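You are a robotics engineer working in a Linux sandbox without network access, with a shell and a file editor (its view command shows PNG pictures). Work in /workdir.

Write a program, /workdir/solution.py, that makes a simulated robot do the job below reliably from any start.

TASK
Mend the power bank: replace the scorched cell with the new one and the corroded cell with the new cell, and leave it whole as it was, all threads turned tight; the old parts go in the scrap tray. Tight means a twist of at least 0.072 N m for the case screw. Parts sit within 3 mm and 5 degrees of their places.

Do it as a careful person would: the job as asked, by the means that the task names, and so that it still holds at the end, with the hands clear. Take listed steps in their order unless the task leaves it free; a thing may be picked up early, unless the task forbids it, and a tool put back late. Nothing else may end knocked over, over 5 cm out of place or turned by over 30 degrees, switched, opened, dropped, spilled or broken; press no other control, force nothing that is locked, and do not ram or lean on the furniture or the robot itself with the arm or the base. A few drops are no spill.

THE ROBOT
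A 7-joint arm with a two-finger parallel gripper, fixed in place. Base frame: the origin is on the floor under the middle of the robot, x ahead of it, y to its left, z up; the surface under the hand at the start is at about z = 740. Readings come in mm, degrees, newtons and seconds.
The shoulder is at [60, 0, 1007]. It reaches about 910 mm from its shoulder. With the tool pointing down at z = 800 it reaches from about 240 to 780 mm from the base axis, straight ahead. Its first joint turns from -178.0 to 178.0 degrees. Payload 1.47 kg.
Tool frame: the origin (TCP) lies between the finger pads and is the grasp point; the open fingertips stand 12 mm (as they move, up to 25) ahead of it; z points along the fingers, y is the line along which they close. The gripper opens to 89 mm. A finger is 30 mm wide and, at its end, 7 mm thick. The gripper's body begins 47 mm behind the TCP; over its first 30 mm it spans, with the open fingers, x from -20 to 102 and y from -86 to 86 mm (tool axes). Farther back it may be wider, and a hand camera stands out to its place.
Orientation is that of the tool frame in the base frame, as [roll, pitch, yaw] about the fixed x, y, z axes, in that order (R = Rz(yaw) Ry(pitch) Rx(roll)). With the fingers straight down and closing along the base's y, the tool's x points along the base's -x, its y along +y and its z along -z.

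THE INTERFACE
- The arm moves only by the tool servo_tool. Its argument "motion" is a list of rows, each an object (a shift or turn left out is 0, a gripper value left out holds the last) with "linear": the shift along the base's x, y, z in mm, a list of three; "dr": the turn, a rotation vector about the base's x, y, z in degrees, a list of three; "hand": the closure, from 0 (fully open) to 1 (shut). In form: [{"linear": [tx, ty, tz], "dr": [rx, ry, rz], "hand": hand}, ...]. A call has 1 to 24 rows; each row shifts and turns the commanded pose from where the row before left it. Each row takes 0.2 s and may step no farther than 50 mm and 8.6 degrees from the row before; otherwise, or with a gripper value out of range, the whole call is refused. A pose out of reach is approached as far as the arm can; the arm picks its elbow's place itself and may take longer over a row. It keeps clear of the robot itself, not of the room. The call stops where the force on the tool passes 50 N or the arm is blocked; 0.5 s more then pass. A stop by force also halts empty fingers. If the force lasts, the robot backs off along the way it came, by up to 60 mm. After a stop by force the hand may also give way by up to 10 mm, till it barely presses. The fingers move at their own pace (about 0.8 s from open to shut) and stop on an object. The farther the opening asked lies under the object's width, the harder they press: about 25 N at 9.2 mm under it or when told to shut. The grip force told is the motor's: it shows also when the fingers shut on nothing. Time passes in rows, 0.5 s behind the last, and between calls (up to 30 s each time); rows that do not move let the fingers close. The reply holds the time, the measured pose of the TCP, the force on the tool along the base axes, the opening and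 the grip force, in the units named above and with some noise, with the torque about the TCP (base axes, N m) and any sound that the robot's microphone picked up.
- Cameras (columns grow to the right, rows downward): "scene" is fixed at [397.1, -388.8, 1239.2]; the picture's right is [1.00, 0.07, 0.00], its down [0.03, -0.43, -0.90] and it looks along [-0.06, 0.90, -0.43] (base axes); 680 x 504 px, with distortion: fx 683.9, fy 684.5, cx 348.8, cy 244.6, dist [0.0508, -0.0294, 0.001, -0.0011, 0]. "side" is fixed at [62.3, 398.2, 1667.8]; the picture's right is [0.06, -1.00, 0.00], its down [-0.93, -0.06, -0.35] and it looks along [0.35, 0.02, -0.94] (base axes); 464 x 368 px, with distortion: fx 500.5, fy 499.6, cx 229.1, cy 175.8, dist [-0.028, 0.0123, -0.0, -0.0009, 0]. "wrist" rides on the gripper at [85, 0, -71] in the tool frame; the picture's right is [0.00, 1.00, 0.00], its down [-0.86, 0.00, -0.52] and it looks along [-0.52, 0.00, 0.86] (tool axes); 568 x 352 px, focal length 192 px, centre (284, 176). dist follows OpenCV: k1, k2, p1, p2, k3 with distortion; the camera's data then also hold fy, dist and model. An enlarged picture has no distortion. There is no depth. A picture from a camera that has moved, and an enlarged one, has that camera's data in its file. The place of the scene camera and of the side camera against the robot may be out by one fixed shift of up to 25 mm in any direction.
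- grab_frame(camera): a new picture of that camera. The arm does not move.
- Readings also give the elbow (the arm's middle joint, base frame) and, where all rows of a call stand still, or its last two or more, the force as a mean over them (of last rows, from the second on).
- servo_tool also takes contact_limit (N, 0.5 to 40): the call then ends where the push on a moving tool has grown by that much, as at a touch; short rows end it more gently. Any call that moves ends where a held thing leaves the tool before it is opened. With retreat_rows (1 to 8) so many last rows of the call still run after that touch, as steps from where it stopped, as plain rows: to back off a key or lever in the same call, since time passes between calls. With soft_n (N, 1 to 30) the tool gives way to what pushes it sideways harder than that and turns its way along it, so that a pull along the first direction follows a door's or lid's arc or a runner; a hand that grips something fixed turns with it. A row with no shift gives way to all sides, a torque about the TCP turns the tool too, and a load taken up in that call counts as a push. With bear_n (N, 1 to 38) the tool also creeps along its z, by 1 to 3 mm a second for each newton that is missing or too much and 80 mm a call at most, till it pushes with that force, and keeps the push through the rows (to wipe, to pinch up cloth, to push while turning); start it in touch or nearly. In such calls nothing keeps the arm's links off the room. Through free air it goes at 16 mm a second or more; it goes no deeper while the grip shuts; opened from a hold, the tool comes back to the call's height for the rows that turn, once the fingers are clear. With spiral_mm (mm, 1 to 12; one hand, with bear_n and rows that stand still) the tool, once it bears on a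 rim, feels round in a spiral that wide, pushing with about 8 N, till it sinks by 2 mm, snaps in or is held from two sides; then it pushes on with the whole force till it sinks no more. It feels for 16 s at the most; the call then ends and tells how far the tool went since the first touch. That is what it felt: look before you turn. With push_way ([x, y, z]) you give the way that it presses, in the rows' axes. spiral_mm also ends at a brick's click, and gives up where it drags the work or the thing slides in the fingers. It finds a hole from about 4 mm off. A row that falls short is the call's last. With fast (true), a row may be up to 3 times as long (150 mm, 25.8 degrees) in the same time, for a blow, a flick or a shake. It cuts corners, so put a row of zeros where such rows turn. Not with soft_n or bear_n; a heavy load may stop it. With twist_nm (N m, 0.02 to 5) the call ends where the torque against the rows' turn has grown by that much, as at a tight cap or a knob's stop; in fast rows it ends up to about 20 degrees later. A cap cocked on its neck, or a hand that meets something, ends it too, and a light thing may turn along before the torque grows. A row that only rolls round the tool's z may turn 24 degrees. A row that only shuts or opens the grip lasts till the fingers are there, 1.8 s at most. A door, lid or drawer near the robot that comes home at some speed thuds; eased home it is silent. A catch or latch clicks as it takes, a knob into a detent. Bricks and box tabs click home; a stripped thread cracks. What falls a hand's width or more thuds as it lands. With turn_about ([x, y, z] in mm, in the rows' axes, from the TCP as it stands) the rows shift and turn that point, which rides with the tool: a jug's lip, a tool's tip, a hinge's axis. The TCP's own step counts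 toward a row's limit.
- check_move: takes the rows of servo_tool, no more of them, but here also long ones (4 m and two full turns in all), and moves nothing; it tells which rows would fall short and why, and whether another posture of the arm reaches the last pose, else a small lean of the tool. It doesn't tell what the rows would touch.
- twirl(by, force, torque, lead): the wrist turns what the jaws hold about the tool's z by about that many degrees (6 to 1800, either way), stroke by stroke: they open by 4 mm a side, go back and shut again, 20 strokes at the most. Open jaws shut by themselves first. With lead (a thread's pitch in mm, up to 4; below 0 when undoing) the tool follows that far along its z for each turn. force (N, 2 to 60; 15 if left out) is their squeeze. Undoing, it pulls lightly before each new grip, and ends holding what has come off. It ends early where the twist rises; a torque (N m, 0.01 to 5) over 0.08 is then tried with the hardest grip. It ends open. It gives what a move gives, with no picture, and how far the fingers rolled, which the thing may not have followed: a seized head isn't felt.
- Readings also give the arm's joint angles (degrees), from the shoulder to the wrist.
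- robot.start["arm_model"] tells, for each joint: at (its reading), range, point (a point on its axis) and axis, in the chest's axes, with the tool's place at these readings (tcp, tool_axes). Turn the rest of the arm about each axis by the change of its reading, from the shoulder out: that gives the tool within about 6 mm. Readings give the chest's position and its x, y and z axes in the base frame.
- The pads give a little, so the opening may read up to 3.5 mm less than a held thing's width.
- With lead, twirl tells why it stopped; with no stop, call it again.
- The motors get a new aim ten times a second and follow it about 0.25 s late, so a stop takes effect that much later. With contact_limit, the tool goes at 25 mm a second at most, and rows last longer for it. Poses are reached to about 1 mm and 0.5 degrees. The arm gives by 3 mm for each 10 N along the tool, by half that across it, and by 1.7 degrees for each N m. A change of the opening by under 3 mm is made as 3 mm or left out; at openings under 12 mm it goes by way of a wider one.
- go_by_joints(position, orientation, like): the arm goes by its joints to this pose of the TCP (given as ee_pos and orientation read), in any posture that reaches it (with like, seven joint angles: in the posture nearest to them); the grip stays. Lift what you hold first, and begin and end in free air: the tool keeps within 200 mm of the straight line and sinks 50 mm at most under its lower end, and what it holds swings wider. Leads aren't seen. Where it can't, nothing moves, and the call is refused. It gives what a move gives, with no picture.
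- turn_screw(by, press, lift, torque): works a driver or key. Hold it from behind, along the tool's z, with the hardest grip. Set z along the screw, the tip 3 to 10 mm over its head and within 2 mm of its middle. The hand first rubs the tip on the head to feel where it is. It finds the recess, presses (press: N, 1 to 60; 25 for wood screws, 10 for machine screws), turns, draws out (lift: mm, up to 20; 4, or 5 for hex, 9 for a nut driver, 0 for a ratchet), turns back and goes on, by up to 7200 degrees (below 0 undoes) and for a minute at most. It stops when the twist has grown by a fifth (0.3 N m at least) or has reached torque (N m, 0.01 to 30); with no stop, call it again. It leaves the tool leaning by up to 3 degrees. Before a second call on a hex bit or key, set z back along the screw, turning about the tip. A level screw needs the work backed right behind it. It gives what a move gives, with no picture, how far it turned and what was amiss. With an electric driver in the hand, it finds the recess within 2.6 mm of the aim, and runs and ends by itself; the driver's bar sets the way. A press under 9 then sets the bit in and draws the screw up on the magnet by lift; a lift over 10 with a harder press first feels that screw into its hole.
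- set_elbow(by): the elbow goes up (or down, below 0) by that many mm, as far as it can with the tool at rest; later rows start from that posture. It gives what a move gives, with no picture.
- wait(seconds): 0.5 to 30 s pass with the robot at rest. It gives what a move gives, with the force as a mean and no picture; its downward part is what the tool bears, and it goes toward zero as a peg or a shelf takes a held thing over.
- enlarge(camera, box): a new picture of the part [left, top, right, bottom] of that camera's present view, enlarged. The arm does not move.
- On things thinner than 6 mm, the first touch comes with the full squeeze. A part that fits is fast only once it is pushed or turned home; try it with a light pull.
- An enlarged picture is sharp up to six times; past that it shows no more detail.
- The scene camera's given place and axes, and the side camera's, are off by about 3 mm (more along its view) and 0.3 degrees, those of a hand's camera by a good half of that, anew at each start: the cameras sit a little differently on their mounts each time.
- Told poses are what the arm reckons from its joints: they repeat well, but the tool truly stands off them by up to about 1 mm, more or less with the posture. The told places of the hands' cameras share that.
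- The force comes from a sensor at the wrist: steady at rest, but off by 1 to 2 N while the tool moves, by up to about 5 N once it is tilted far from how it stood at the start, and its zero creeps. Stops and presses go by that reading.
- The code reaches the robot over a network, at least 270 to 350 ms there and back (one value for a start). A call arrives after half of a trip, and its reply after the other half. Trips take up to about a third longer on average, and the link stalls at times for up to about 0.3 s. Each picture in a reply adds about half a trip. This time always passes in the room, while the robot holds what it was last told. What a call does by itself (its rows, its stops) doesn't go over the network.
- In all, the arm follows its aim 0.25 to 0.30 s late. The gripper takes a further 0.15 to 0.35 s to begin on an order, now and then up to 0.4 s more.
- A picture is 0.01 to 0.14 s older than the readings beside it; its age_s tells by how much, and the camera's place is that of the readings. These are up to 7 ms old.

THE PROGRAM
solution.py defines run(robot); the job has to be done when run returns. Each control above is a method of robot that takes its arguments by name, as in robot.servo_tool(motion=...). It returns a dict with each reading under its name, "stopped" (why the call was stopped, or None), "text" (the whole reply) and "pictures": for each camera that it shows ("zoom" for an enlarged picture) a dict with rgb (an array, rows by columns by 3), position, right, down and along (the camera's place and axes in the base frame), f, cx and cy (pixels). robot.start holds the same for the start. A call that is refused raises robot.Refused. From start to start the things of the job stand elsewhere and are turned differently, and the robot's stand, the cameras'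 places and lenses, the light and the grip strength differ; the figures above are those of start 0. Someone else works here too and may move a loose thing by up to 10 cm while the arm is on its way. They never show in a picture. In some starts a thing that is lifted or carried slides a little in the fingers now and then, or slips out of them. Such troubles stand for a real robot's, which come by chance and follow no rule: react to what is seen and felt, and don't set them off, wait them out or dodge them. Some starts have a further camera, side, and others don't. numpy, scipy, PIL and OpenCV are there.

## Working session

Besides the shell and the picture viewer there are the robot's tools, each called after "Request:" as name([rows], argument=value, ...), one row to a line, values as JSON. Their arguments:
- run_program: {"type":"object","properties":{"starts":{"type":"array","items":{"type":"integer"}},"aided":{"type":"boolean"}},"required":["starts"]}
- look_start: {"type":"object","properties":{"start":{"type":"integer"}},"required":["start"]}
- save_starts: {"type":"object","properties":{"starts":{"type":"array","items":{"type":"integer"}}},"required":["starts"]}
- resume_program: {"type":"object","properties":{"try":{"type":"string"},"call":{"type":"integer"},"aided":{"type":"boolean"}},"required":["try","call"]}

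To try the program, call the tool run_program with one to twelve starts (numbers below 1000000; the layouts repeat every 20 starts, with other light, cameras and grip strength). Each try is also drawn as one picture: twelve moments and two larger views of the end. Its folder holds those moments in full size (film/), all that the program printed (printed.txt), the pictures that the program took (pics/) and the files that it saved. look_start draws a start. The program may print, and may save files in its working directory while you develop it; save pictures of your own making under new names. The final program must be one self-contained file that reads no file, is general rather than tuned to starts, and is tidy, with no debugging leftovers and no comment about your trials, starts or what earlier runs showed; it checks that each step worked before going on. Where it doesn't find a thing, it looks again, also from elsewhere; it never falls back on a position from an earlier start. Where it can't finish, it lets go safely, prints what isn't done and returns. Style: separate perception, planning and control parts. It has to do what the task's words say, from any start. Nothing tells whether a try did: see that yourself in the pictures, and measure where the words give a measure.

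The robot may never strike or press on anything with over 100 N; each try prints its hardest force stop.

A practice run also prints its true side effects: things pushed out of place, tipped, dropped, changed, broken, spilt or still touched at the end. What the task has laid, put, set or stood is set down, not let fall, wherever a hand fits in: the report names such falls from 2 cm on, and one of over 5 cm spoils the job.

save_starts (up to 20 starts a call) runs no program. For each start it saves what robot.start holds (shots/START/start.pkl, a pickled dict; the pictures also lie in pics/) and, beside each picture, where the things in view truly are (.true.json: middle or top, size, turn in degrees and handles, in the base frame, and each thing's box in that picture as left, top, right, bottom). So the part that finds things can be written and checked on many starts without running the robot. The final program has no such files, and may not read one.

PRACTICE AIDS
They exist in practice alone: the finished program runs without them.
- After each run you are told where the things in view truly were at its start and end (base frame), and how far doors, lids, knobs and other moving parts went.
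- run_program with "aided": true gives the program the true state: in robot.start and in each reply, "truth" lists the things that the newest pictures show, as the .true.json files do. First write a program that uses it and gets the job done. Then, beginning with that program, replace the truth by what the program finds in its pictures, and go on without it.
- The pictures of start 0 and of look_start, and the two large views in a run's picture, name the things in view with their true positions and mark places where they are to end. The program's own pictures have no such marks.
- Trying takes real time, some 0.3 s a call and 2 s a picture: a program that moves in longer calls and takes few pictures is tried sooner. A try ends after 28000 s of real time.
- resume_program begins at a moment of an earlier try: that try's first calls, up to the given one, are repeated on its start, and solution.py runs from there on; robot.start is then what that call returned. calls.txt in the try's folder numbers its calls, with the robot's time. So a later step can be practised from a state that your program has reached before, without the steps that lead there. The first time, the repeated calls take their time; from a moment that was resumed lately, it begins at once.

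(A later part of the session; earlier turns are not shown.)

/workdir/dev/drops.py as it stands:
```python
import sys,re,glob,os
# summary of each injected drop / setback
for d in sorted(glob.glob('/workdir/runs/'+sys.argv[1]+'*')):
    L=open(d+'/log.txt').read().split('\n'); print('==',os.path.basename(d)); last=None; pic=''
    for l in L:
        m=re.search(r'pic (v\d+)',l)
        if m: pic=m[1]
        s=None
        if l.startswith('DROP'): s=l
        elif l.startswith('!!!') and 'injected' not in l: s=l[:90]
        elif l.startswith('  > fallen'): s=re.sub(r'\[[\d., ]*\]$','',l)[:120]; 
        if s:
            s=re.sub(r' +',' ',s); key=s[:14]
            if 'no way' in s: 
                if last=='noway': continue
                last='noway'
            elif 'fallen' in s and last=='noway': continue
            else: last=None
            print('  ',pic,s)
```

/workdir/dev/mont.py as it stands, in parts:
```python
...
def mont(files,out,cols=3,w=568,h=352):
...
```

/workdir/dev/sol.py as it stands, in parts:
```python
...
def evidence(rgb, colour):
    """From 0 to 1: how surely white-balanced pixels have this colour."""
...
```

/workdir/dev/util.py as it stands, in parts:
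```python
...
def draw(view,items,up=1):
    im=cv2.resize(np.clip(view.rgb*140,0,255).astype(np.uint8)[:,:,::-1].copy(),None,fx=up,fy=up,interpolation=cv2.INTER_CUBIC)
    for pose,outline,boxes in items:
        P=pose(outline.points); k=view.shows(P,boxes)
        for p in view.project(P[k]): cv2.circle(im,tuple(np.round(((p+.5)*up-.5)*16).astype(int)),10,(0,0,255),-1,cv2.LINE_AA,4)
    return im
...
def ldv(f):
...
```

```bash
cd /workdir && python3 dev/drops.py 042 | sed -n '120,200p'; cat dev/util.py; cat dev/build.py; cat dev/xs.py; cat dev/x9.py; cat dev/lg.sh
```

```text
   v125 !!! Stopped: the cover is not to be found. Not done: closing the case, tightening the scre
== 042_start86
   v020 DROP scorched cell 17 24 [-172.64 -33.17 42. ] y-0.0 t[0. 0.]
   v028  > fallen ('[-180.22 -36.22 10.98] y16.7 t[72.9 17.1]', [302.0, 375.0, 750.0], [-0.96, -0.29, -0.01]) 
   v034 DROP corroded cell 1 28 [20.53 -0.49 31.3 ] y-0.1 t[-0. 0.1]
   v064 DROP screwdriver 1 16 [-59.26 1.4 116.89] y106.9 t[0.4 0.3]
   v072  > fallen None 
   v084 !!! Stopped: the screwdriver is not to be found. Not done: tightening the screws, the last
== 042_start90
   v025 !!! The new cell: it slipped out of the fingers.
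   v033  > fallen ('[ 42.42 -54.12 0.01] y0.0 t[-0. -0.]', [406.0, 331.0, 773.0], [-0.0, -0.0, 1.0]) 
   v035 DROP new cell 9 20 [ 9.33 -56.54 12. ] y-43.0 t[-0. 0.]
   v043  > fallen ('[ 13.32 -55.5 0.01] y0.0 t[-0. -0.]', [384.0, 351.0, 773.0], [-0.0, -0.0, 1.0]) 
   v049 DROP corroded cell 23 38 [-173.25 20.98 42. ] y-19.1 t[ 0. -0.]
   v057  > fallen None 
   v069 !!! Not done: putting the corroded cell in the tray, as the corroded cell is not to be fou
   v072 DROP new cell 19 52 [194.54 -38.58 42. ] y179.3 t[ 0. -0.]
   v080  > fallen ('[198.29 -38.26 30.4 ] y178.2 t[0.2 0.1]', [527.0, 232.0, 803.0], [0.0, 0.0, 1.0]) 
   v092 DROP cover 13 23 [-85.69 -67.09 16.71] y0.1 t[ 0.1 -0. ]
   v100  > fallen None 
   v112  > fallen None 
   v116  > fallen None 
   v120 !!! Stopped: the cover is not to be found. Not done: closing the case, tightening the scre
== 042_start91
   v020 DROP scorched cell 6 23 [-20.83 -15.46 52.22] y0.1 t[-0. 0.]
   v028  > fallen ('[-22.69 -77.72 6.44] y91.7 t[-3. 56.1]', [324.0, 275.0, 764.0], [-0.05, 0.83, 0.56]) 
   v057 DROP screwdriver 6 14 [ -2.47 0.89 116.87] y149.2 t[-0.5 -0.3]
   v065  > fallen None 
   v077 !!! Stopped: the screwdriver is not to be found. Not done: tightening the screws, the last
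import sys,pickle,glob,os; sys.path.insert(0,'/workdir/dev')
import numpy as np,cv2
from scipy.spatial.transform import Rotation
np.set_printoptions(suppress=True,precision=2,linewidth=170)
def draw(view,items,up=1):
    im=cv2.resize(np.clip(view.rgb*140,0,255).astype(np.uint8)[:,:,::-1].copy(),None,fx=up,fy=up,interpolation=cv2.INTER_CUBIC)
    for pose,outline,boxes in items:
        P=pose(outline.points); k=view.shows(P,boxes)
        for p in view.project(P[k]): cv2.circle(im,tuple(np.round(((p+.5)*up-.5)*16).astype(int)),10,(0,0,255),-1,cv2.LINE_AA,4)
    return im
def cook(o,ns):
    if isinstance(o,list): return [cook(q,ns) for q in o]
    if isinstance(o,tuple) and o and isinstance(o[0],str):
        if o[0]=='Pose': return ns['Pose'](o[1],o[2])
        if o[0]=='Box': return ns['Box'](cook(o[1],ns),o[2],o[3])
        c=ns[o[0]]; x=c.__new__(c); x.__dict__.update({k:cook(v,ns) for k,v in o[1].items()})
        if o[0]!='Bench':
            x.__dict__.setdefault('rested',x.pose); x.__dict__.setdefault('lost',False)
            if x.__dict__.get('colour') in ('brown','teal'): x.colour='dull'
        return x
    return o
def ldv(f):
    d=pickle.load(open(f,'rb'))
    if 'camera' not in d:
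        import sol_old as sol
        return sol.View(d['picture'],d['white'],d['mount'],d['tool'] and sol.Pose(*d['tool']),d['gap'])
    import sol; ns=sol.__dict__
    v=sol.View(d['picture'],cook(d['camera'],ns),d['white'],cook(d['boxes'],ns),cook(d['tool'],ns))
    v.bench=cook(d['bench'],ns); v.held=cook(d['held'],ns); v.who=d['who']; v.n=d['n']; v.name=os.path.basename(f)[:-4]
    t=os.path.dirname(f)+'/table.pkl'
    if v.bench and os.path.exists(t): v.bench.table=pickle.load(open(t,'rb'))
    return v
def pics(who,runs='02[1-9]_*'):
    """saved views whose log line has this text"""
    import re
    for d in sorted(glob.glob('/workdir/runs/'+runs)):
        if not os.path.exists(d+'/log.txt'): continue
        for m in re.finditer(r'pic (v\d+) (\S+)',open(d+'/log.txt').read()):
            if re.search(who,m[2]):
                v=ldv(f'{d}/{m[1]}.pkl'); v.run=os.path.basename(d); yield v
def loc(v,p):
    q=v.bench.fixture.inv()*p; up=q.R[:,2]
    return f"{np.round(q.p,1)} y{q.yaw:.1f} up{np.round(up,2)}"
import sys,glob
src=''.join(open(f).read() for f in sorted(glob.glob('/workdir/src/*.py')))
open('/workdir/dev/sol.py','w').write(src)
if len(sys.argv)>1 and sys.argv[1]=='final': open('/workdir/solution.py','w').write(src)
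elif len(sys.argv)>1: open('/workdir/solution.py','w').write(src+'\n\n'+open('/workdir/dev/hooks.py').read()+''.join('\n\n'+open(f).read() for f in sys.argv[2:]))
def _cook(o):
    if isinstance(o, list): return [_cook(q) for q in o]
    if isinstance(o, tuple) and o and isinstance(o[0], str):
        if o[0] == 'Pose': return Pose(o[1], o[2])
        if o[0] == 'Box': return Box(_cook(o[1]), o[2], o[3])
        c = globals()[o[0]]; x = c.__new__(c); x.__dict__.update({k: _cook(v) for k, v in o[1].items()})
        if o[0] != 'Bench':
            x.__dict__.setdefault('rested', x.pose)
            if x.__dict__.get('colour') in ('brown', 'teal'): x.colour = 'dull'
        return x
    return o
def scene(job, p, zoom=6, cam='scene'):
    robot = job.arm.robot
    pic = robot.grab_frame(camera=cam)['pictures'][cam]; v = _S.get(cam) or View(pic, told_camera(pic)); _S[cam] = v
    c = v.project(np.array(p)); h = v.size / 2 / zoom; c = np.clip(c, h, v.size - h)
    pic = robot.enlarge(camera=cam, box=[*(c - h).tolist(), *(c + h).tolist()])['pictures']['zoom']; z = View(pic, told_camera(pic))
    cv2.imwrite(z.name + '_scene.jpg', z.raw[:, :, ::-1].astype('uint8'))
def restore(robot, run, name):
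    """A Job with the state of that picture; the arm is where the resumed call left it."""
    robot.start = dict(robot.start, **robot._r.wait(seconds=0.5)); job = Job(robot)
    robot.start['pictures'] = {'scene': 0, 'wrist': 0}
    d = _pickle.load(open(f'/workdir/runs/{run}/v{name:03d}.pkl', 'rb'))
    b = job.bench = _S['bench'] = _cook(d['bench']); b.table = _pickle.load(open(f'/workdir/runs/{run}/table.pkl', 'rb'))
    s = job.scout = Scout.__new__(Scout); s.arm, s.eyes, s.bench = job.arm, Eyes(job.arm), b
    s.eyes.errors, s.eyes.mount, s.eyes.white = d['eyes']
    job.carrier = Carrier(s); job.carrier.held = _cook(d['held']); job.kinds = d['kinds']
    job.cover, job.board = b.parts[:2]; job.cells = b.parts[2:7]; job.spares = b.parts[7:9]; job.driver = b.parts[9]
    job.screws = Screws(job.carrier, job.cover, job.driver)
    if job.carrier.held: job.arm.holding = job.arm.gap
    return job
def _which(robot, table):
    """The entry of table whose key (x, y) is the tool's place."""
    p = np.array(robot._r.wait(seconds=0.5)['ee_pos'])
    return table[min(table, key=lambda k: length(p[:2] - k))]
def go_on(job, stage):
    """Continues the job from within a stage."""
    c, kinds = job.carrier, job.kinds
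    def scrap(kind):
        old = job.cells[kinds.index(kind)]; old.colour = 'dull'; c.scrap(old, job.scrapped); job.scrapped.append(old)
    def mount(kind): c.mount(job.spares.pop(0), SOCKETS[kinds.index(kind)], SOCKET_FLOOR)
    steps = [('undo', job.screws.undo), ('parkcover', lambda: c.park(job.cover)), ('parkboard', lambda: c.park(job.board)),
             ('scrap1', lambda: scrap('scorched')), ('mount1', lambda: mount('scorched')),
             ('scrap2', lambda: (setattr(job.cells[kinds.index('corroded')], 'name', 'corroded cell'), scrap('corroded'))), ('mount2', lambda: mount('corroded')),
             ('cells', lambda: job.scout.look_at_cells(lambda kinds: all(kind == 'good' for kind in kinds))),
             ('board', lambda: c.mount(job.board, 0, POST_TOP)), ('cover', lambda: c.mount(job.cover, 0, DECK)),
             ('doup', lambda: [job.screws.by_hand(x, -1, THREAD) for x in SCREWS]), ('drive', lambda: job.screws.with_driver(SCREWS, 1)), ('check', job.check)]
    names = [n for n, _ in steps]; first, _, last = stage.partition('-'); k = names.index(first)
    if k > 3: job.scrapped.append(job.cells[kinds.index('scorched')])
    if k > 4: job.spares.pop(0)
    if k > 5: job.scrapped.append(job.cells[kinds.index('corroded')])
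    job.steps = steps[k:names.index(last or first) + 1]
    job.mend()
_carry0 = Carrier.carry
_D = {'rng': None, 'done': set(), 'plan': {}}
_KINDS = ('Cell', 'Board', 'Driver', 'Cover')
def _carry(self, part, place, margin=12.0):
    arm = self.arm
    if _D['rng'] is None: _D['rng'] = np.random.default_rng(int(arm.robot.start['pictures']['wrist']['rgb'].sum()))
    rng = _D['rng']
    points = np.vstack([part.skin(self.held, 4), hand_points(arm.gap)])
    poses = low_route(Terrain(self.bench, part), points, arm.aim, place * self.held.inv(), arm.wrist, margin)
    p = {'Cell': 0.45, 'Board': 0.15, 'Driver': 0.6, 'Cover': 0.12}[type(part).__name__]
    if type(part).__name__ in _KINDS and id(part) not in _D['done'] and len(poses) > 9 and rng.random() < p:
        _D['done'].add(id(part)); k = int(rng.integers(1, len(poses) - 2))
        arm.travel(poses[:k]); arm.holding = None; arm.follow(poses[k:k + 3], arm.gap + 7)
        log('DROP', part.name, k, len(poses), loc(poses[k] * self.held))
        raise Setback('injected drop')
    arm.travel(poses)
Carrier.carry = _carry
#!/bin/bash
# lg.sh RUN FROM TO [width]: log lines between two call numbers, shortened
awk -v a=$2 -v b=$3 '{ if (match($0,/#[0-9]+/)) n=substr($0,RSTART+1,RLENGTH-1)+0; if (n>=a && n<=b) print }' /workdir/runs/$1/log.txt | sed -E 's/: the force on the tool changed.*//; s/STOP stopped in row/STOP/; s/\{.mean force.: (\[[^]]*\])\}/M\1/; s/ T \[[^,]*, [^,]*, ([^]]*)\]/ Tz \1/; s/ +/ /g; s/\[ /[/g; s/ \]/]/g; s/ f [0-9]+ \[568 352\]//; s/view<//; s/ q7 -?[0-9]+( q \[[^]]*\])?//' | cut -c1-${4:-170}
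```

```bash
cd /workdir && ls dev tmp | head -150; cat dev/hooks.py 2>/dev/null; cat dev/show.py; ls runs | tail -30; df -h . | tail -1
```

```text
dev:
__pycache__
build.py
core.py
drops.py
ed.py
hooks.py
lg.sh
lib.py
mont.py
show.py
sol.py
sol_old.py
util.py
x1.py
x2.py
x3.py
x4.py
x5.py
x6.py
x7.py
x8.py
x9.py
xs.py

tmp:
a.png
cal.py
cal2.py
col.py
e1.py
e2.py
e3.py
e4.py
h1.py
h2.py
h3.py
h4.py
hand.py
joint.py
lay.py
m0.png
m12.png
m18.png
m6.png
mc.py
mc_board.png
mc_cell.png
mc_driver.png
nook.py
q7.py
t1.py
t10.py
t2.py
t3.py
t4.py
t5.py
t6.py
t7.py
t9.py
truth.py
import sys as _sys, pickle as _pickle, time as _time, os as _os, traceback as _tb, builtins as _bi
np.set_printoptions(suppress=True, precision=2, linewidth=220)
_LOG = open('log.txt', 'a'); _S = {'n': 0, 'pic': 0, 'job': None, 't': 0}
def log(*a): _bi.print(*a, file=_LOG, flush=True)
def print(*a): log('!!!', *a); _bi.print(f"#{_S['n']}", *a)
def _frame():
    return _S['bench'].fixture if 'bench' in _S else Pose()
def loc(p):
    if isinstance(p, Pose):
        q = _frame().inv() * p; up = q.R[:, 2] * np.sign(q.R[2, 2])
        return f"{np.round(q.p, 2)} y{q.yaw:.1f} t{np.round(np.degrees(np.arcsin(np.clip(up[:2], -1, 1))), 1)}"
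    return np.round(_frame().inv()(p), 2)
def _who(skip=2):
    f = _sys._getframe(skip); names = []
    while f and len(names) < 12:
        if not f.f_code.co_name.startswith(('_', '<')): names.append(f.f_code.co_name)
        f = f.f_back
    names = [n for n in names if n not in ('call', 'follow', 'run', 'fit_pose', 'mend', 'travel', 'move', 'view', 'close', 'wide', 'step', 'persist')]
    return '<'.join(names[:3])
class _Robot:
    def __init__(s, r): s._r = r; s.start = r.start; s.Refused = r.Refused
    def __getattr__(s, name):
        def _call(**k):
            r = getattr(s._r, name)(**k); _S['n'] += 1
            known = {'stopped','text','t','ee_pos','orientation','contact_force','ft_torque','finger_gap','grip_force','joint angles','elbow',"joints allow a turn about the tool's z of",'chest position','chest axes','truth','pictures', 'mean force'}
            if 'ee_pos' in r and name not in ('grab_frame', 'enlarge'):
                tool = Pose(r['ee_pos'], Rotation.from_euler('xyz', r['orientation'], degrees=True).as_matrix()); _S['t'] = r['t']
                log(f"#{_S['n']} {r['t']:.0f}s {_who()}", loc(tool), 'F', np.round(_frame().R.T @ r['contact_force'], 1), 'T', np.round(_frame().R.T @ r['ft_torque'], 3).tolist(), 'g', r['finger_gap'], r['grip_force'], 'q7', round(r['joint angles'][6]), 'q', [round(r['joint angles'][k]) for k in (0, 2, 4)],
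                    ('STOP ' + r['stopped'][:100]) if r['stopped'] else '', {a: b for a, b in r.items() if a not in known and not a.startswith('stopped')} or '')
                if name == 'turn_screw': log('   text:', r['text'].split('ee_pos')[0][:300].replace('\n', ' | '), '...', r['text'][-200:].replace('\n', ' | '))
            elif name == 'check_move': log(f"#{_S['n']} check", r['text'][:200].replace('\n', ' '))
            _S['reply'] = r
            return r
        return _call
def _raw(o):
    if isinstance(o, Pose): return ('Pose', o.p, o.R)
    if isinstance(o, Box): return ('Box', _raw(o.pose), o.low, o.high)
    if isinstance(o, (Part, Bench)): return (type(o).__name__, {k: _raw(v) for k, v in o.__dict__.items() if k != 'table' or _S.get('table')})
    if isinstance(o, list): return [_raw(q) for q in o]
    return o
_view_init = View.__init__
def _vi(self, picture, camera, white=None, boxes=(), tool=None):
    _view_init(self, picture, camera, white, boxes, tool); _S['pic'] += 1; self.name = f"v{_S['pic']:03d}"
    j = _S['job']; c = j and j.carrier; e = j and j.scout and j.scout.eyes
    if 'bench' in _S and _S['bench'].table and not _os.path.exists('table.pkl'): _pickle.dump(_S['bench'].table, open('table.pkl', 'wb'))
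    _pickle.dump(dict(picture=dict(picture), camera=_raw(camera), white=white, boxes=_raw(list(boxes)), tool=_raw(tool), bench=_raw(_S.get('bench')), held=_raw(c and c.held), who=_who(), n=_S['n'],
                      eyes=e and (e.errors, e.mount, e.white), kinds=j and j.kinds), open(self.name + '.pkl', 'wb'))
    log(f"  #{_S['n']} pic", self.name, _who(), 'f', round(self.f))
View.__init__ = _vi
_fit0 = fit
def fit(place, sigma, reaches):
    x, share = _fit0(place, sigma, reaches); ims = {}
    if _who().startswith(('find_held', 'find_fallen')): _S.setdefault('shares', []).append(round(share, 2)); return x, share
    for view, camera, pose, outline, boxes in place(x):
        im = ims.setdefault(view.name, np.clip(view.rgb * 150, 0, 255).astype(np.uint8)[:, :, ::-1].copy())
        P = pose(outline.points)
        for p in view.project(P[view.shows(P, boxes)], camera): cv2.circle(im, tuple(np.round(p * 16).astype(int)), 8, (0, 0, 255), -1, cv2.LINE_AA, 4)
    for n, im in ims.items(): cv2.imwrite(f"{n}_{_who().split('<')[0]}.jpg", im)
    log('  fit', _who(), list(ims), 'x', x, 'share %.2f' % share)
    return x, share
_search0 = search
def search(view, *a, **k):
    r = _search0(view, *a, **k); log('  search', _who(), view.name, [(round(s, 2), loc(p)) for s, p in r]); return r
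_job_init, _bench_init = Job.__init__, Bench.__init__
def _ji(self, robot): _S['job'] = self; _job_init(self, robot)
def _bi_(self, f): _S['bench'] = self; _bench_init(self, f)
Job.__init__, Bench.__init__ = _ji, _bi_
def truth(*names):
    r = _S['job'].arm.robot._r.grab_frame(camera='scene'); _S['n'] += 1
    for t in r.get('truth', []):
        if 'centre' in t and any(n in t['name'] for n in names): log('   TRUTH', t['name'], loc(t['centre']), t['size'], t['yaw'], t['tilt'], t['foot_top_z'])
_run0 = run
def run(robot):
    try: _run0(_Robot(robot))
    except Exception: log(_tb.format_exc()); _bi.print(_tb.format_exc()[-600:])
    log('END', _S['t'])
    if 'bench' in _S:
        for p in _S['bench'].parts: log('   part', p.name, np.round(p.middle, 1), loc(p.pose))
def _spy(name):
    f = globals()[name]
    def _g(*a, **k):
        r = f(*a, **k); show = lambda r: loc(r) if isinstance(r, Pose) else ('hold', np.round(r.tool.p, 1), round(r.tool.tilt)) if isinstance(r, Hold) else [show(q) for q in r] if isinstance(r, (list, tuple)) else r
        log('  >', name, show(r)); return r
    globals()[name] = _g
for _n in ('cell_kinds', 'find_cap', 'find_tip', 'choose_hold', 'find_resting', 'find_tray', 'find_case'): _spy(_n)
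def _draw(view, part, pose, tag):
    im = np.clip(view.rgb * 150, 0, 255).astype(np.uint8)[:, :, ::-1].copy()
    if pose:
        P = pose(part.outline(pose.inv()(view.camera.p)).points)
        for p in view.project(P[view.shows(P)]): cv2.circle(im, tuple(np.round(p * 16).astype(int)), 8, (0, 0, 255), -1, cv2.LINE_AA, 4)
    cv2.imwrite(f"{view.name}_{tag}.jpg", im)
_held0, _fallen0, _spot0 = find_held, find_fallen, spot_part
def find_held(view, part, held, boxes):
    _S['shares'] = []; r = _held0(view, part, held, boxes); _draw(view, part, r and view.tool * r, 'held')
    log('  > held', r and (loc(view.tool * r), 'moved %.1f' % np.abs(part.skin(r) - part.skin(held)).max()), sorted(_S['shares'])[-3:]); return r
def find_fallen(views, part, near, bench):
    _S['shares'] = []; r = _fallen0(views, part, near, bench)
    for v in views: _draw(v, part, r, 'fallen')
    log('  > fallen', r and (loc(r), np.round(r((0, 0, part.height / 2))).tolist(), np.round(_frame().R.T @ r.R[:, 2], 2).tolist()), _S['shares']); return r
def spot_part(views, part, *a):
    r = _spot0(views, part, *a); log('  > spots', [(round(s, 2), np.round(loc(p((0, 0, part.height / 2)))).tolist()) for s, p in r[:3]]); return r
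def _spym(cls, name):
    f = getattr(cls, name)
    def _g(self, *a, **k):
        r = f(self, *a, **k); log('  >', name, r); return r
    setattr(cls, name, _g)
_spym(Screws, 'height')
import sys; sys.path.insert(0,'/workdir/dev')
from util import *; from mont import mont
# usage: show.py RUN COLS n n n ...   (fit overlay if there is one)
r=f'/workdir/runs/{sys.argv[1]}/'; ims=[]
for a in sys.argv[3:]:
    if ':' in a: rr,a=a.split(':'); r=f'/workdir/runs/{rr}/'
    raw=a.endswith('r'); lo,_,hi=a.rstrip('r').partition('-')
    for n in range(int(lo),int(hi or lo)+1):
        j=sorted(glob.glob(r+f'v{n:03d}_*.jpg'),key=os.path.getmtime)
        im=cv2.imread(j[-1]) if j and not raw else draw(ldv(r+f'v{n:03d}.pkl'),[])
        cv2.putText(im,f'{r.split("/")[-2]} {n}',(4,14),0,.5,(0,255,255),1); ims.append(im)
mont(ims,'/workdir/tmp/a.png',int(sys.argv[2]))
035_start50
036_start53
037_start56
038_start60
038_start61
038_start62
038_start63
038_start64
038_start65
038_start66
038_start67
038_start68
038_start69
038_start70
038_start71
039_start66
040_start71
041_start68
042_start72
042_start73
042_start74
042_start75
042_start76
042_start77
042_start78
042_start79
042_start81
042_start86
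042_start90
042_start91
/dev/vda        252G  6.8G   75G   9% /
```

```bash
cd /workdir && python3 dev/build.py && grep -n "v07[0-2]\|v02[23]" runs/042_start73/log.txt | head; python3 dev/show.py 042_start73 3 70-72 042_start74:22-23 58; grep -h -A3 "pic v07[12]" runs/042_start73/log.txt | cut -c1-200
```

```text
218:  #176 pic v022 circle<suspects<hunt f 192
221:  #179 pic v023 circle<suspects<hunt f 192
461:  #348 pic v070 circle<hunt<mount f 770
463:  fit find_resting<find_fallen<find_fallen ['v067', 'v068', 'v069', 'v070'] x [ 0.1   0.04  0.01 -0.   -0.   -0.02] share 0.82
467:  #350 pic v071 look_at_case<mount<close_case f 422
468:  fit find_case<look_at_case<mount ['v071'] x [ 0.17 -0.11  0.   -0.    0.    0.02] share 0.68
472:  #352 pic v072 sight<take<pick f 521
473:  fit find_resting<sight<take ['v072'] x [-0.38 -0.04 -0.    0.   -0.    0.06] share 0.72
  #350 pic v071 look_at_case<mount<close_case f 422
  fit find_case<look_at_case<mount ['v071'] x [ 0.17 -0.11  0.   -0.    0.    0.02] share 0.68
  > find_case [-0.39 -0.71  0.01] y0.0 t[0. 0.]
  > choose_hold [('hold', array([-0. ,  0. , 28.3]), 0), '[  0.48 -57.26   0.01] y0.6 t[-0.  0.]', '[-0.39 -0.71 76.01] y0.0 t[0. 0.]']
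--
  #352 pic v072 sight<take<pick f 521
  fit find_resting<sight<take ['v072'] x [-0.38 -0.04 -0.    0.   -0.    0.06] share 0.72
  > find_resting None
!!! The board: it is not where it was.
```

View /workdir/tmp/a.png

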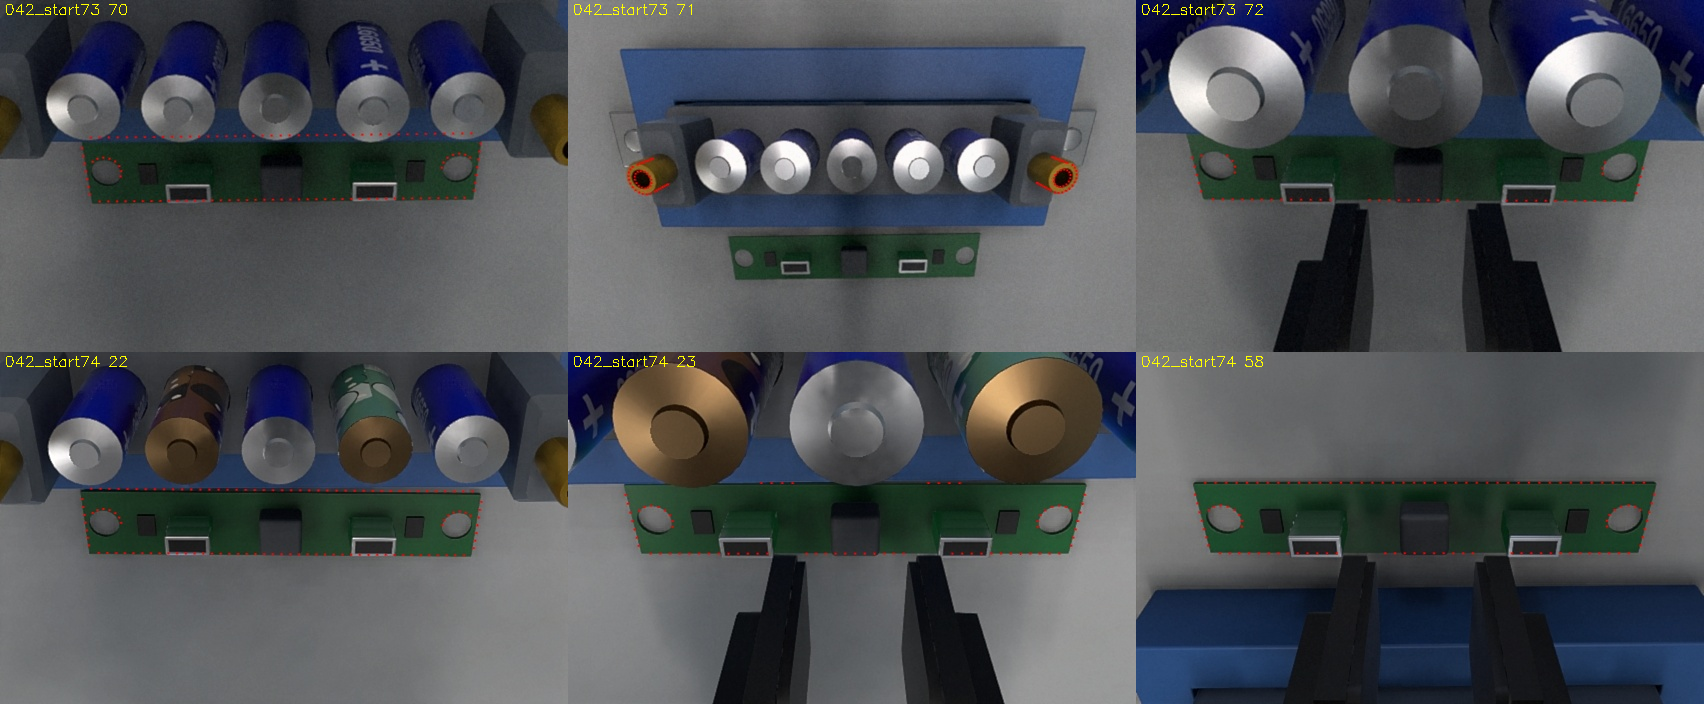

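```bash
cd /workdir && python3 dev/show.py 042_start81 4 90-97 042_start90:93-100; grep -n "spots\|fallen" runs/042_start81/log.txt | tail -12 | cut -c1-220;  grep -n "spots\|fallen" runs/042_start90/log.txt | tail -10 | cut -c1-220
```

```text
607:  > fallen None [0.38, 0.35, 0.34, 0.33, 0.36, 0.35, 0.35, 0.38, 0.37, 0.36, 0.36]
617:  > spots [(0.57, [-176.0, -4.0, 114.0]), (0.51, [-170.0, 57.0, 73.0]), (0.51, [-163.0, 11.0, 66.0])]
618:  > fallen None [0.23, 0.29, 0.26, 0.32, 0.24, 0.29, 0.23, 0.25, 0.26, 0.27, 0.27]
628:  > spots [(0.37, [-136.0, 2.0, 60.0]), (0.32, [11.0, -24.0, 58.0]), (0.31, [-4.0, -13.0, 60.0])]
638:  > spots [(0.62, [-217.0, 66.0, 44.0]), (0.58, [-98.0, 50.0, 26.0]), (0.52, [-162.0, -1.0, 38.0])]
648:  > spots [(0.62, [-132.0, 0.0, 27.0]), (0.6, [-206.0, 88.0, 81.0]), (0.59, [-183.0, 45.0, 64.0])]
649:  > fallen None [0.25, 0.25, 0.27, 0.27, 0.3, 0.27, 0.32, 0.23, 0.25, 0.25, 0.25]
659:  > spots [(0.39, [-127.0, 42.0, 73.0]), (0.39, [-151.0, 80.0, 48.0]), (0.37, [-148.0, 72.0, 70.0])]
660:  > fallen None [0.29, 0.28, 0.28, 0.27, 0.31, 0.27, 0.33, 0.3, 0.28, 0.29, 0.29]
670:  > spots [(0.42, [61.0, -2.0, 46.0]), (0.36, [77.0, 21.0, 79.0]), (0.36, [89.0, -18.0, 72.0])]
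680:  > spots [(0.48, [23.0, -119.0, 69.0]), (0.38, [163.0, 10.0, 71.0]), (0.3, [38.0, -46.0, 29.0])]
681:  > fallen None [0.23, 0.21, 0.19, 0.26, 0.19, 0.26, 0.21, 0.24, 0.22, 0.19, 0.19]
563:  > spots [(0.4, [96.0, -28.0, 43.0]), (0.35, [125.0, -34.0, 72.0]), (0.3, [164.0, -45.0, 74.0])]
575:  > spots [(-0.01, [-185.0, -7.0, 73.0]), (-0.08, [-230.0, -9.0, 62.0]), (-0.13, [-206.0, -69.0, 66.0])]
576:  > fallen None [0.28, 0.27, 0.29, 0.27, 0.27, 0.29, 0.26, 0.3, 0.31, 0.33, 0.33]
587:  > spots [(0.19, [172.0, -22.0, 45.0]), (0.13, [5.0, -10.0, 60.0]), (0.12, [-26.0, -39.0, 66.0])]
597:  > spots [(0.47, [-232.0, 122.0, 62.0]), (0.46, [-252.0, 94.0, 76.0]), (0.44, [-121.0, 3.0, 43.0])]
607:  > spots [(0.59, [-227.0, 123.0, 51.0]), (0.46, [-257.0, 146.0, 73.0]), (0.44, [-233.0, 129.0, 26.0])]
608:  > fallen None [0.31, 0.33, 0.3, 0.32, 0.35, 0.32, 0.33, 0.32, 0.33, 0.33, 0.33]
618:  > spots [(0.54, [-237.0, 127.0, 72.0]), (0.49, [-242.0, 155.0, 41.0]), (0.49, [-224.0, 111.0, 55.0])]
619:  > fallen None [0.32, 0.36, 0.31, 0.34, 0.32, 0.36, 0.3, 0.33, 0.29, 0.34, 0.34]
629:  > spots [(0.35, [85.0, 22.0, 66.0]), (0.29, [60.0, 7.0, 40.0]), (0.26, [52.0, -25.0, 65.0])]
```

View /workdir/tmp/a.png

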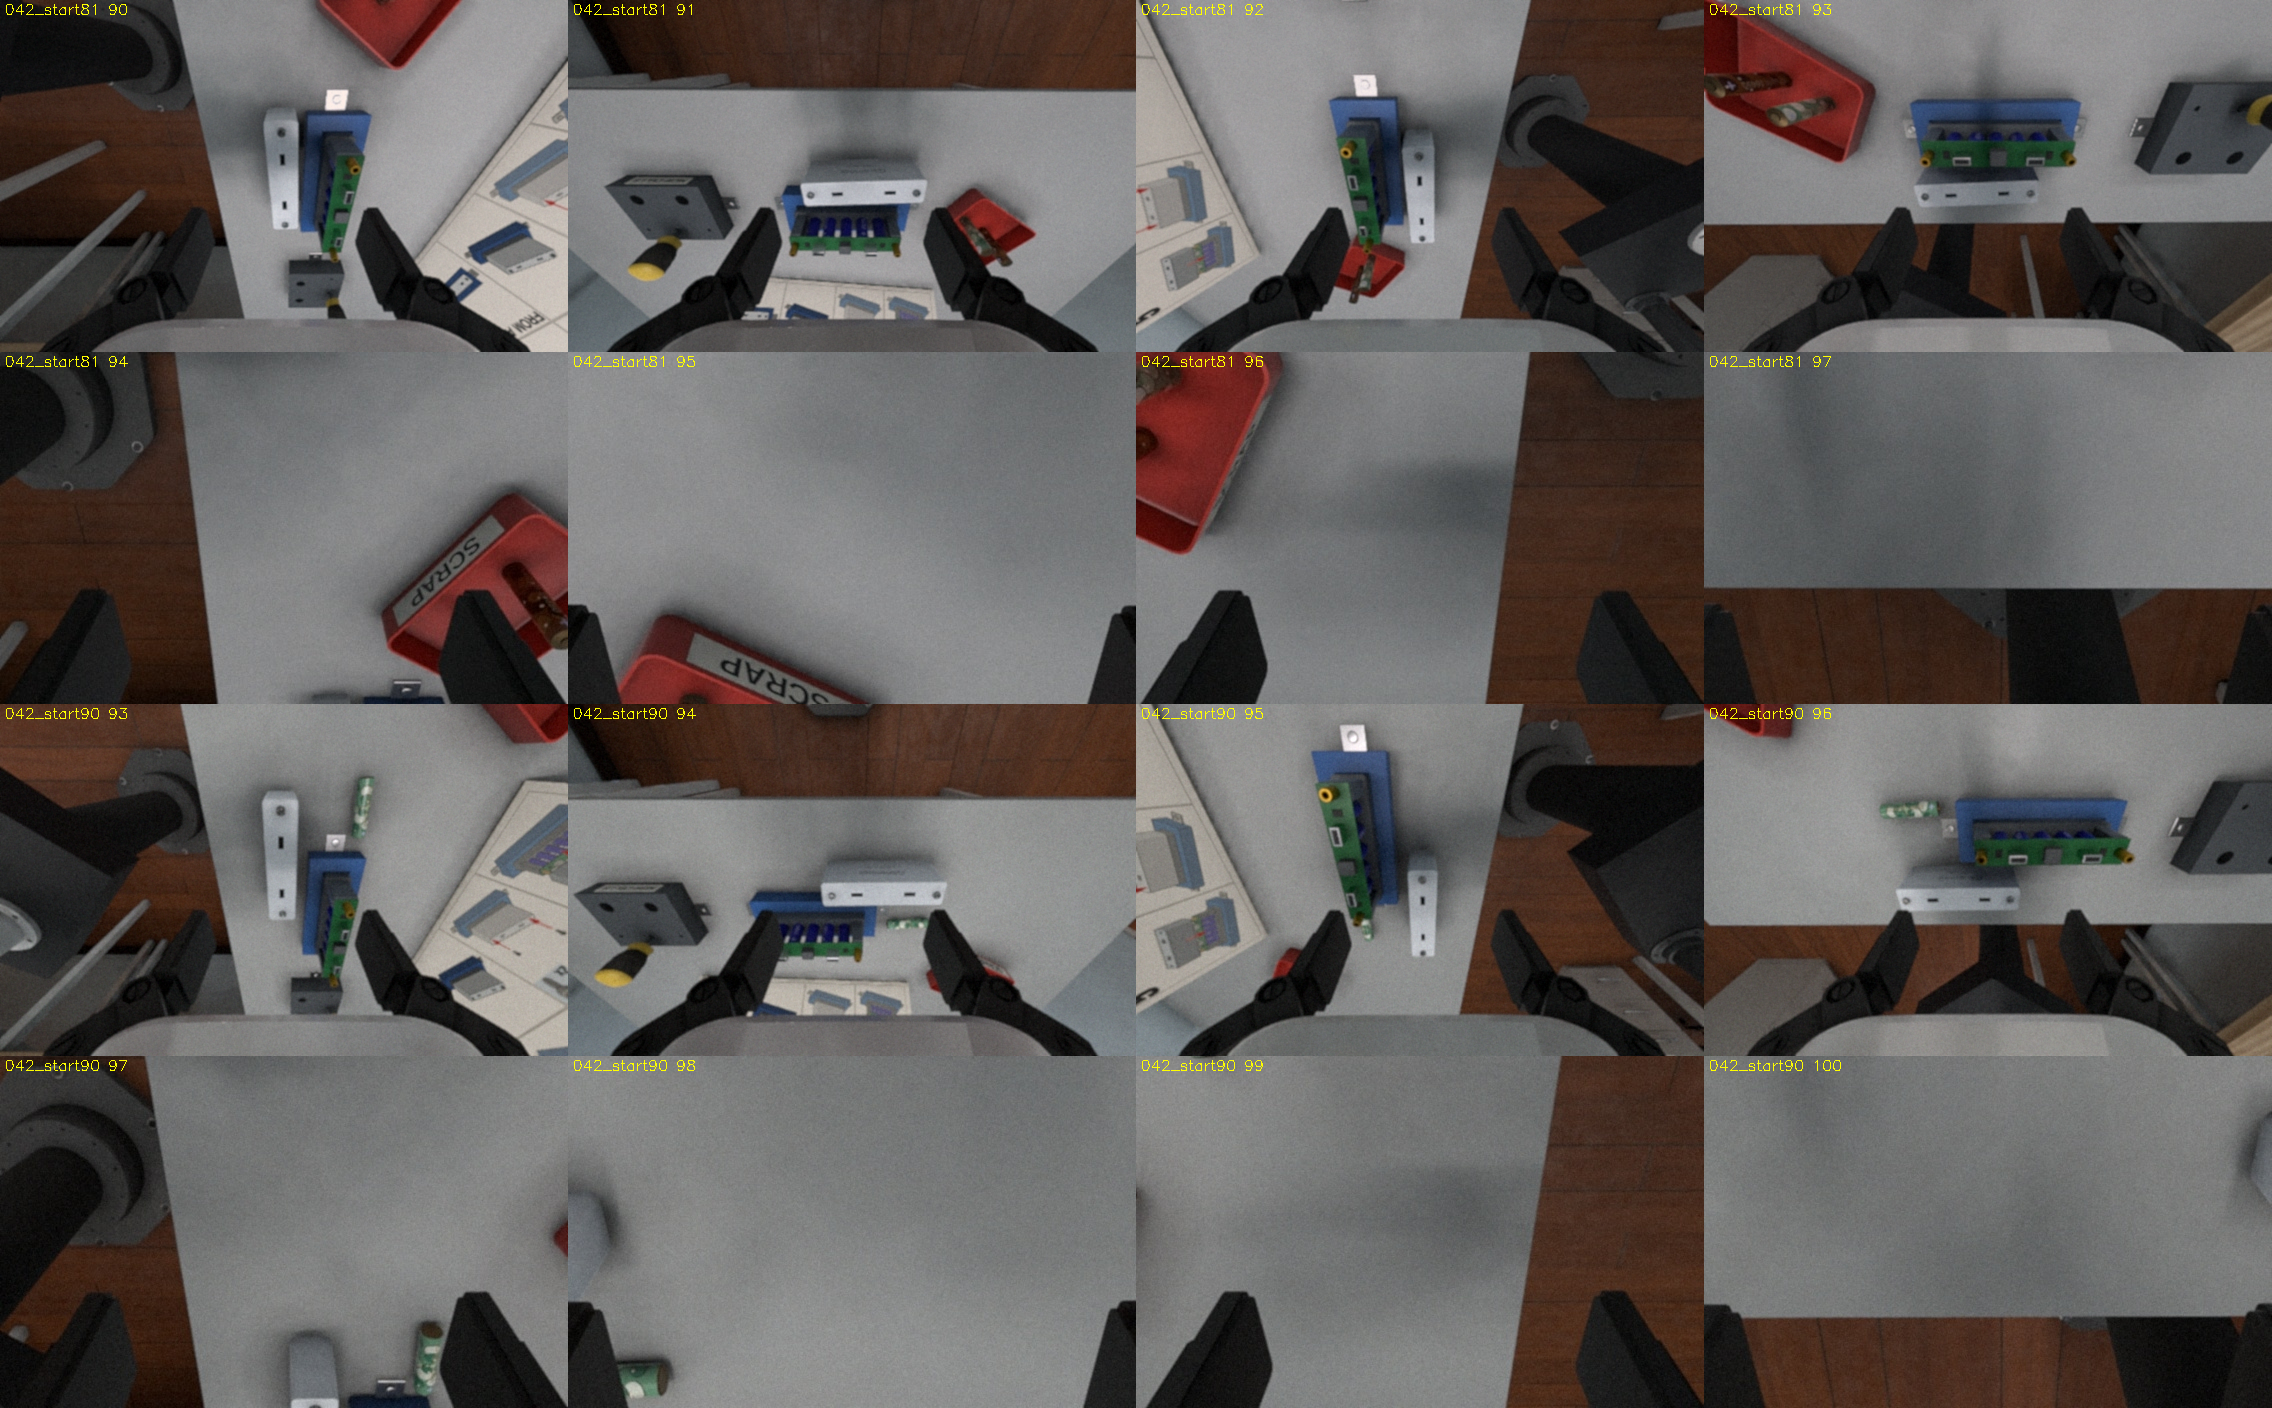

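```bash
cd /workdir && sed -n '/DROP corroded/,/Not done/p' runs/042_start90/log.txt | grep -v "^#\|pic v" | cut -c1-200; cat tmp/h2.py; cat dev/mont.py; cat > tmp/ev.py <<'EOF'
import sys; sys.path.insert(0,'/workdir/dev')
from util import *; from mont import mont; import sol
ims=[]
for a in sys.argv[2:]:
    r,n=a.split(':'); v=ldv(f'/workdir/runs/{r}/v{int(n):03d}.pkl'); ims.append(draw(v,[]))
    for c in sys.argv[1].split(','):
        ims.append(cv2.cvtColor((sol.evidence(v.rgb,c)*255).astype('uint8'),cv2.COLOR_GRAY2BGR))
mont(ims,'/workdir/tmp/a.png',1+len(sys.argv[1].split(',')))
EOF
python3 tmp/ev.py dull,green,teal 042_start90:50 042_start90:51 042_start90:53 042_start74:92
```

```text
DROP corroded cell 23 38 [-173.25   20.98   42.  ] y-19.1 t[ 0. -0.]
!!! The corroded cell: injected drop.
  > spots [(0.19, [-145.0, 22.0, 5.0]), (0.16, [-147.0, -143.0, 49.0]), (0.16, [-230.0, -88.0, 97.0])]
  fit find_resting<hunt<scrap ['v054', 'v055', 'v056', 'v057'] x [-0.63 -0.07  0.    0.   -0.    0.  ] share 0.53
  > find_resting None
  > spots [(0.06, [21.0, -9.0, 28.0]), (-0.01, [50.0, -0.0, 67.0])]
  > fallen None [0.58, 0.62, 0.62, 0.57]
  > spots [(0.32, [17.0, -264.0, 59.0]), (0.31, [33.0, -244.0, 73.0])]
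  > spots [(0.09, [-408.0, -38.0, 94.0]), (0.08, [-459.0, -14.0, 53.0]), (0.07, [-144.0, 22.0, 5.0])]
  > spots [(0.17, [207.0, -208.0, 110.0]), (0.16, [222.0, -238.0, 106.0]), (0.15, [104.0, -128.0, 78.0])]
!!! Not done: putting the corroded cell in the tray, as the corroded cell is not to be found.
import sys,time; sys.path.insert(0,'/workdir/dev')
from util import *; from sol import *; import sol; from mont import mont
f0=sol.fit_pose
def fp(*a,**k):
    r=f0(*a,**k); print('      fit',round(r[1],2),r[0].p.round(1),r[0].R[:,2].round(2)); return r
sol.fit_pose=fp
ims=[]
for run,k,c in (('029_start54',7,(365,-186,763)),('030_start56',9,(405,119,754)),('031_start50',3,(306,585,750))):
    vs=[ldv(f'/workdir/runs/{run}/v{n:03d}.pkl') for n in range(1,9)]
    b=vs[0].bench; part=b.parts[k]; c=np.array(c,float)
    if part.name=='cell': part.colour='dull'
    print(run,part.name,part.colour,[p.name for p in b.parts])
    t=time.time(); sp=spot_part(vs[4:],part,c+(20,-15,0),b,180,3.0); print('  spots',[(round(s,2),p((0,0,part.height/2)).round().tolist(),p.R[:,2].round(2).tolist()) for s,p in sp[:3]],time.time()-t)
    t=time.time(); sp=spot_part(vs[:4],part,c,b,90,2.0); print('  close',[(round(s,2),p((0,0,part.height/2)).round().tolist(),p.R[:,2].round(2).tolist()) for s,p in sp[:3]],time.time()-t)
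    t=time.time(); p=find_fallen(vs[:4],part,c,b); print('  ->',p and (p((0,0,part.height/2)).round(1),p.R[:,2].round(2)),time.time()-t)
    if p and isinstance(part,Cell): print('   pol',[round(part.polarity(v,p,b.boxes(part)),4) for v in vs[:4]])
    for v in vs[:4]: ims.append(draw(v,[(p,part.outline(p.inv()(v.camera.p)),b.boxes(part))] if p else []))
mont(ims,'/workdir/tmp/a.png',4)
import sys,cv2,numpy as np,os
def mont(files,out,cols=3,w=568,h=352):
    a=[]
    for f in files:
        im=cv2.imread(f) if isinstance(f,str) else f
        s=min(w/im.shape[1],h/im.shape[0]); im=cv2.resize(im,None,fx=s,fy=s,interpolation=cv2.INTER_AREA if s<1 else cv2.INTER_CUBIC)
        c=np.zeros((h,w,3),np.uint8); c[:im.shape[0],:im.shape[1]]=im[:h,:w]
        if isinstance(f,str): cv2.putText(c,os.path.basename(f)[:-4],(4,14),0,0.5,(0,255,255),1)
        a.append(c)
    while len(a)%cols:a.append(a[0]*0)
    cv2.imwrite(out,np.vstack([np.hstack(a[i:i+cols]) for i in range(0,len(a),cols)]))
if __name__=='__main__': mont(sys.argv[2:],'/workdir/tmp/a.png',int(sys.argv[1]))
```

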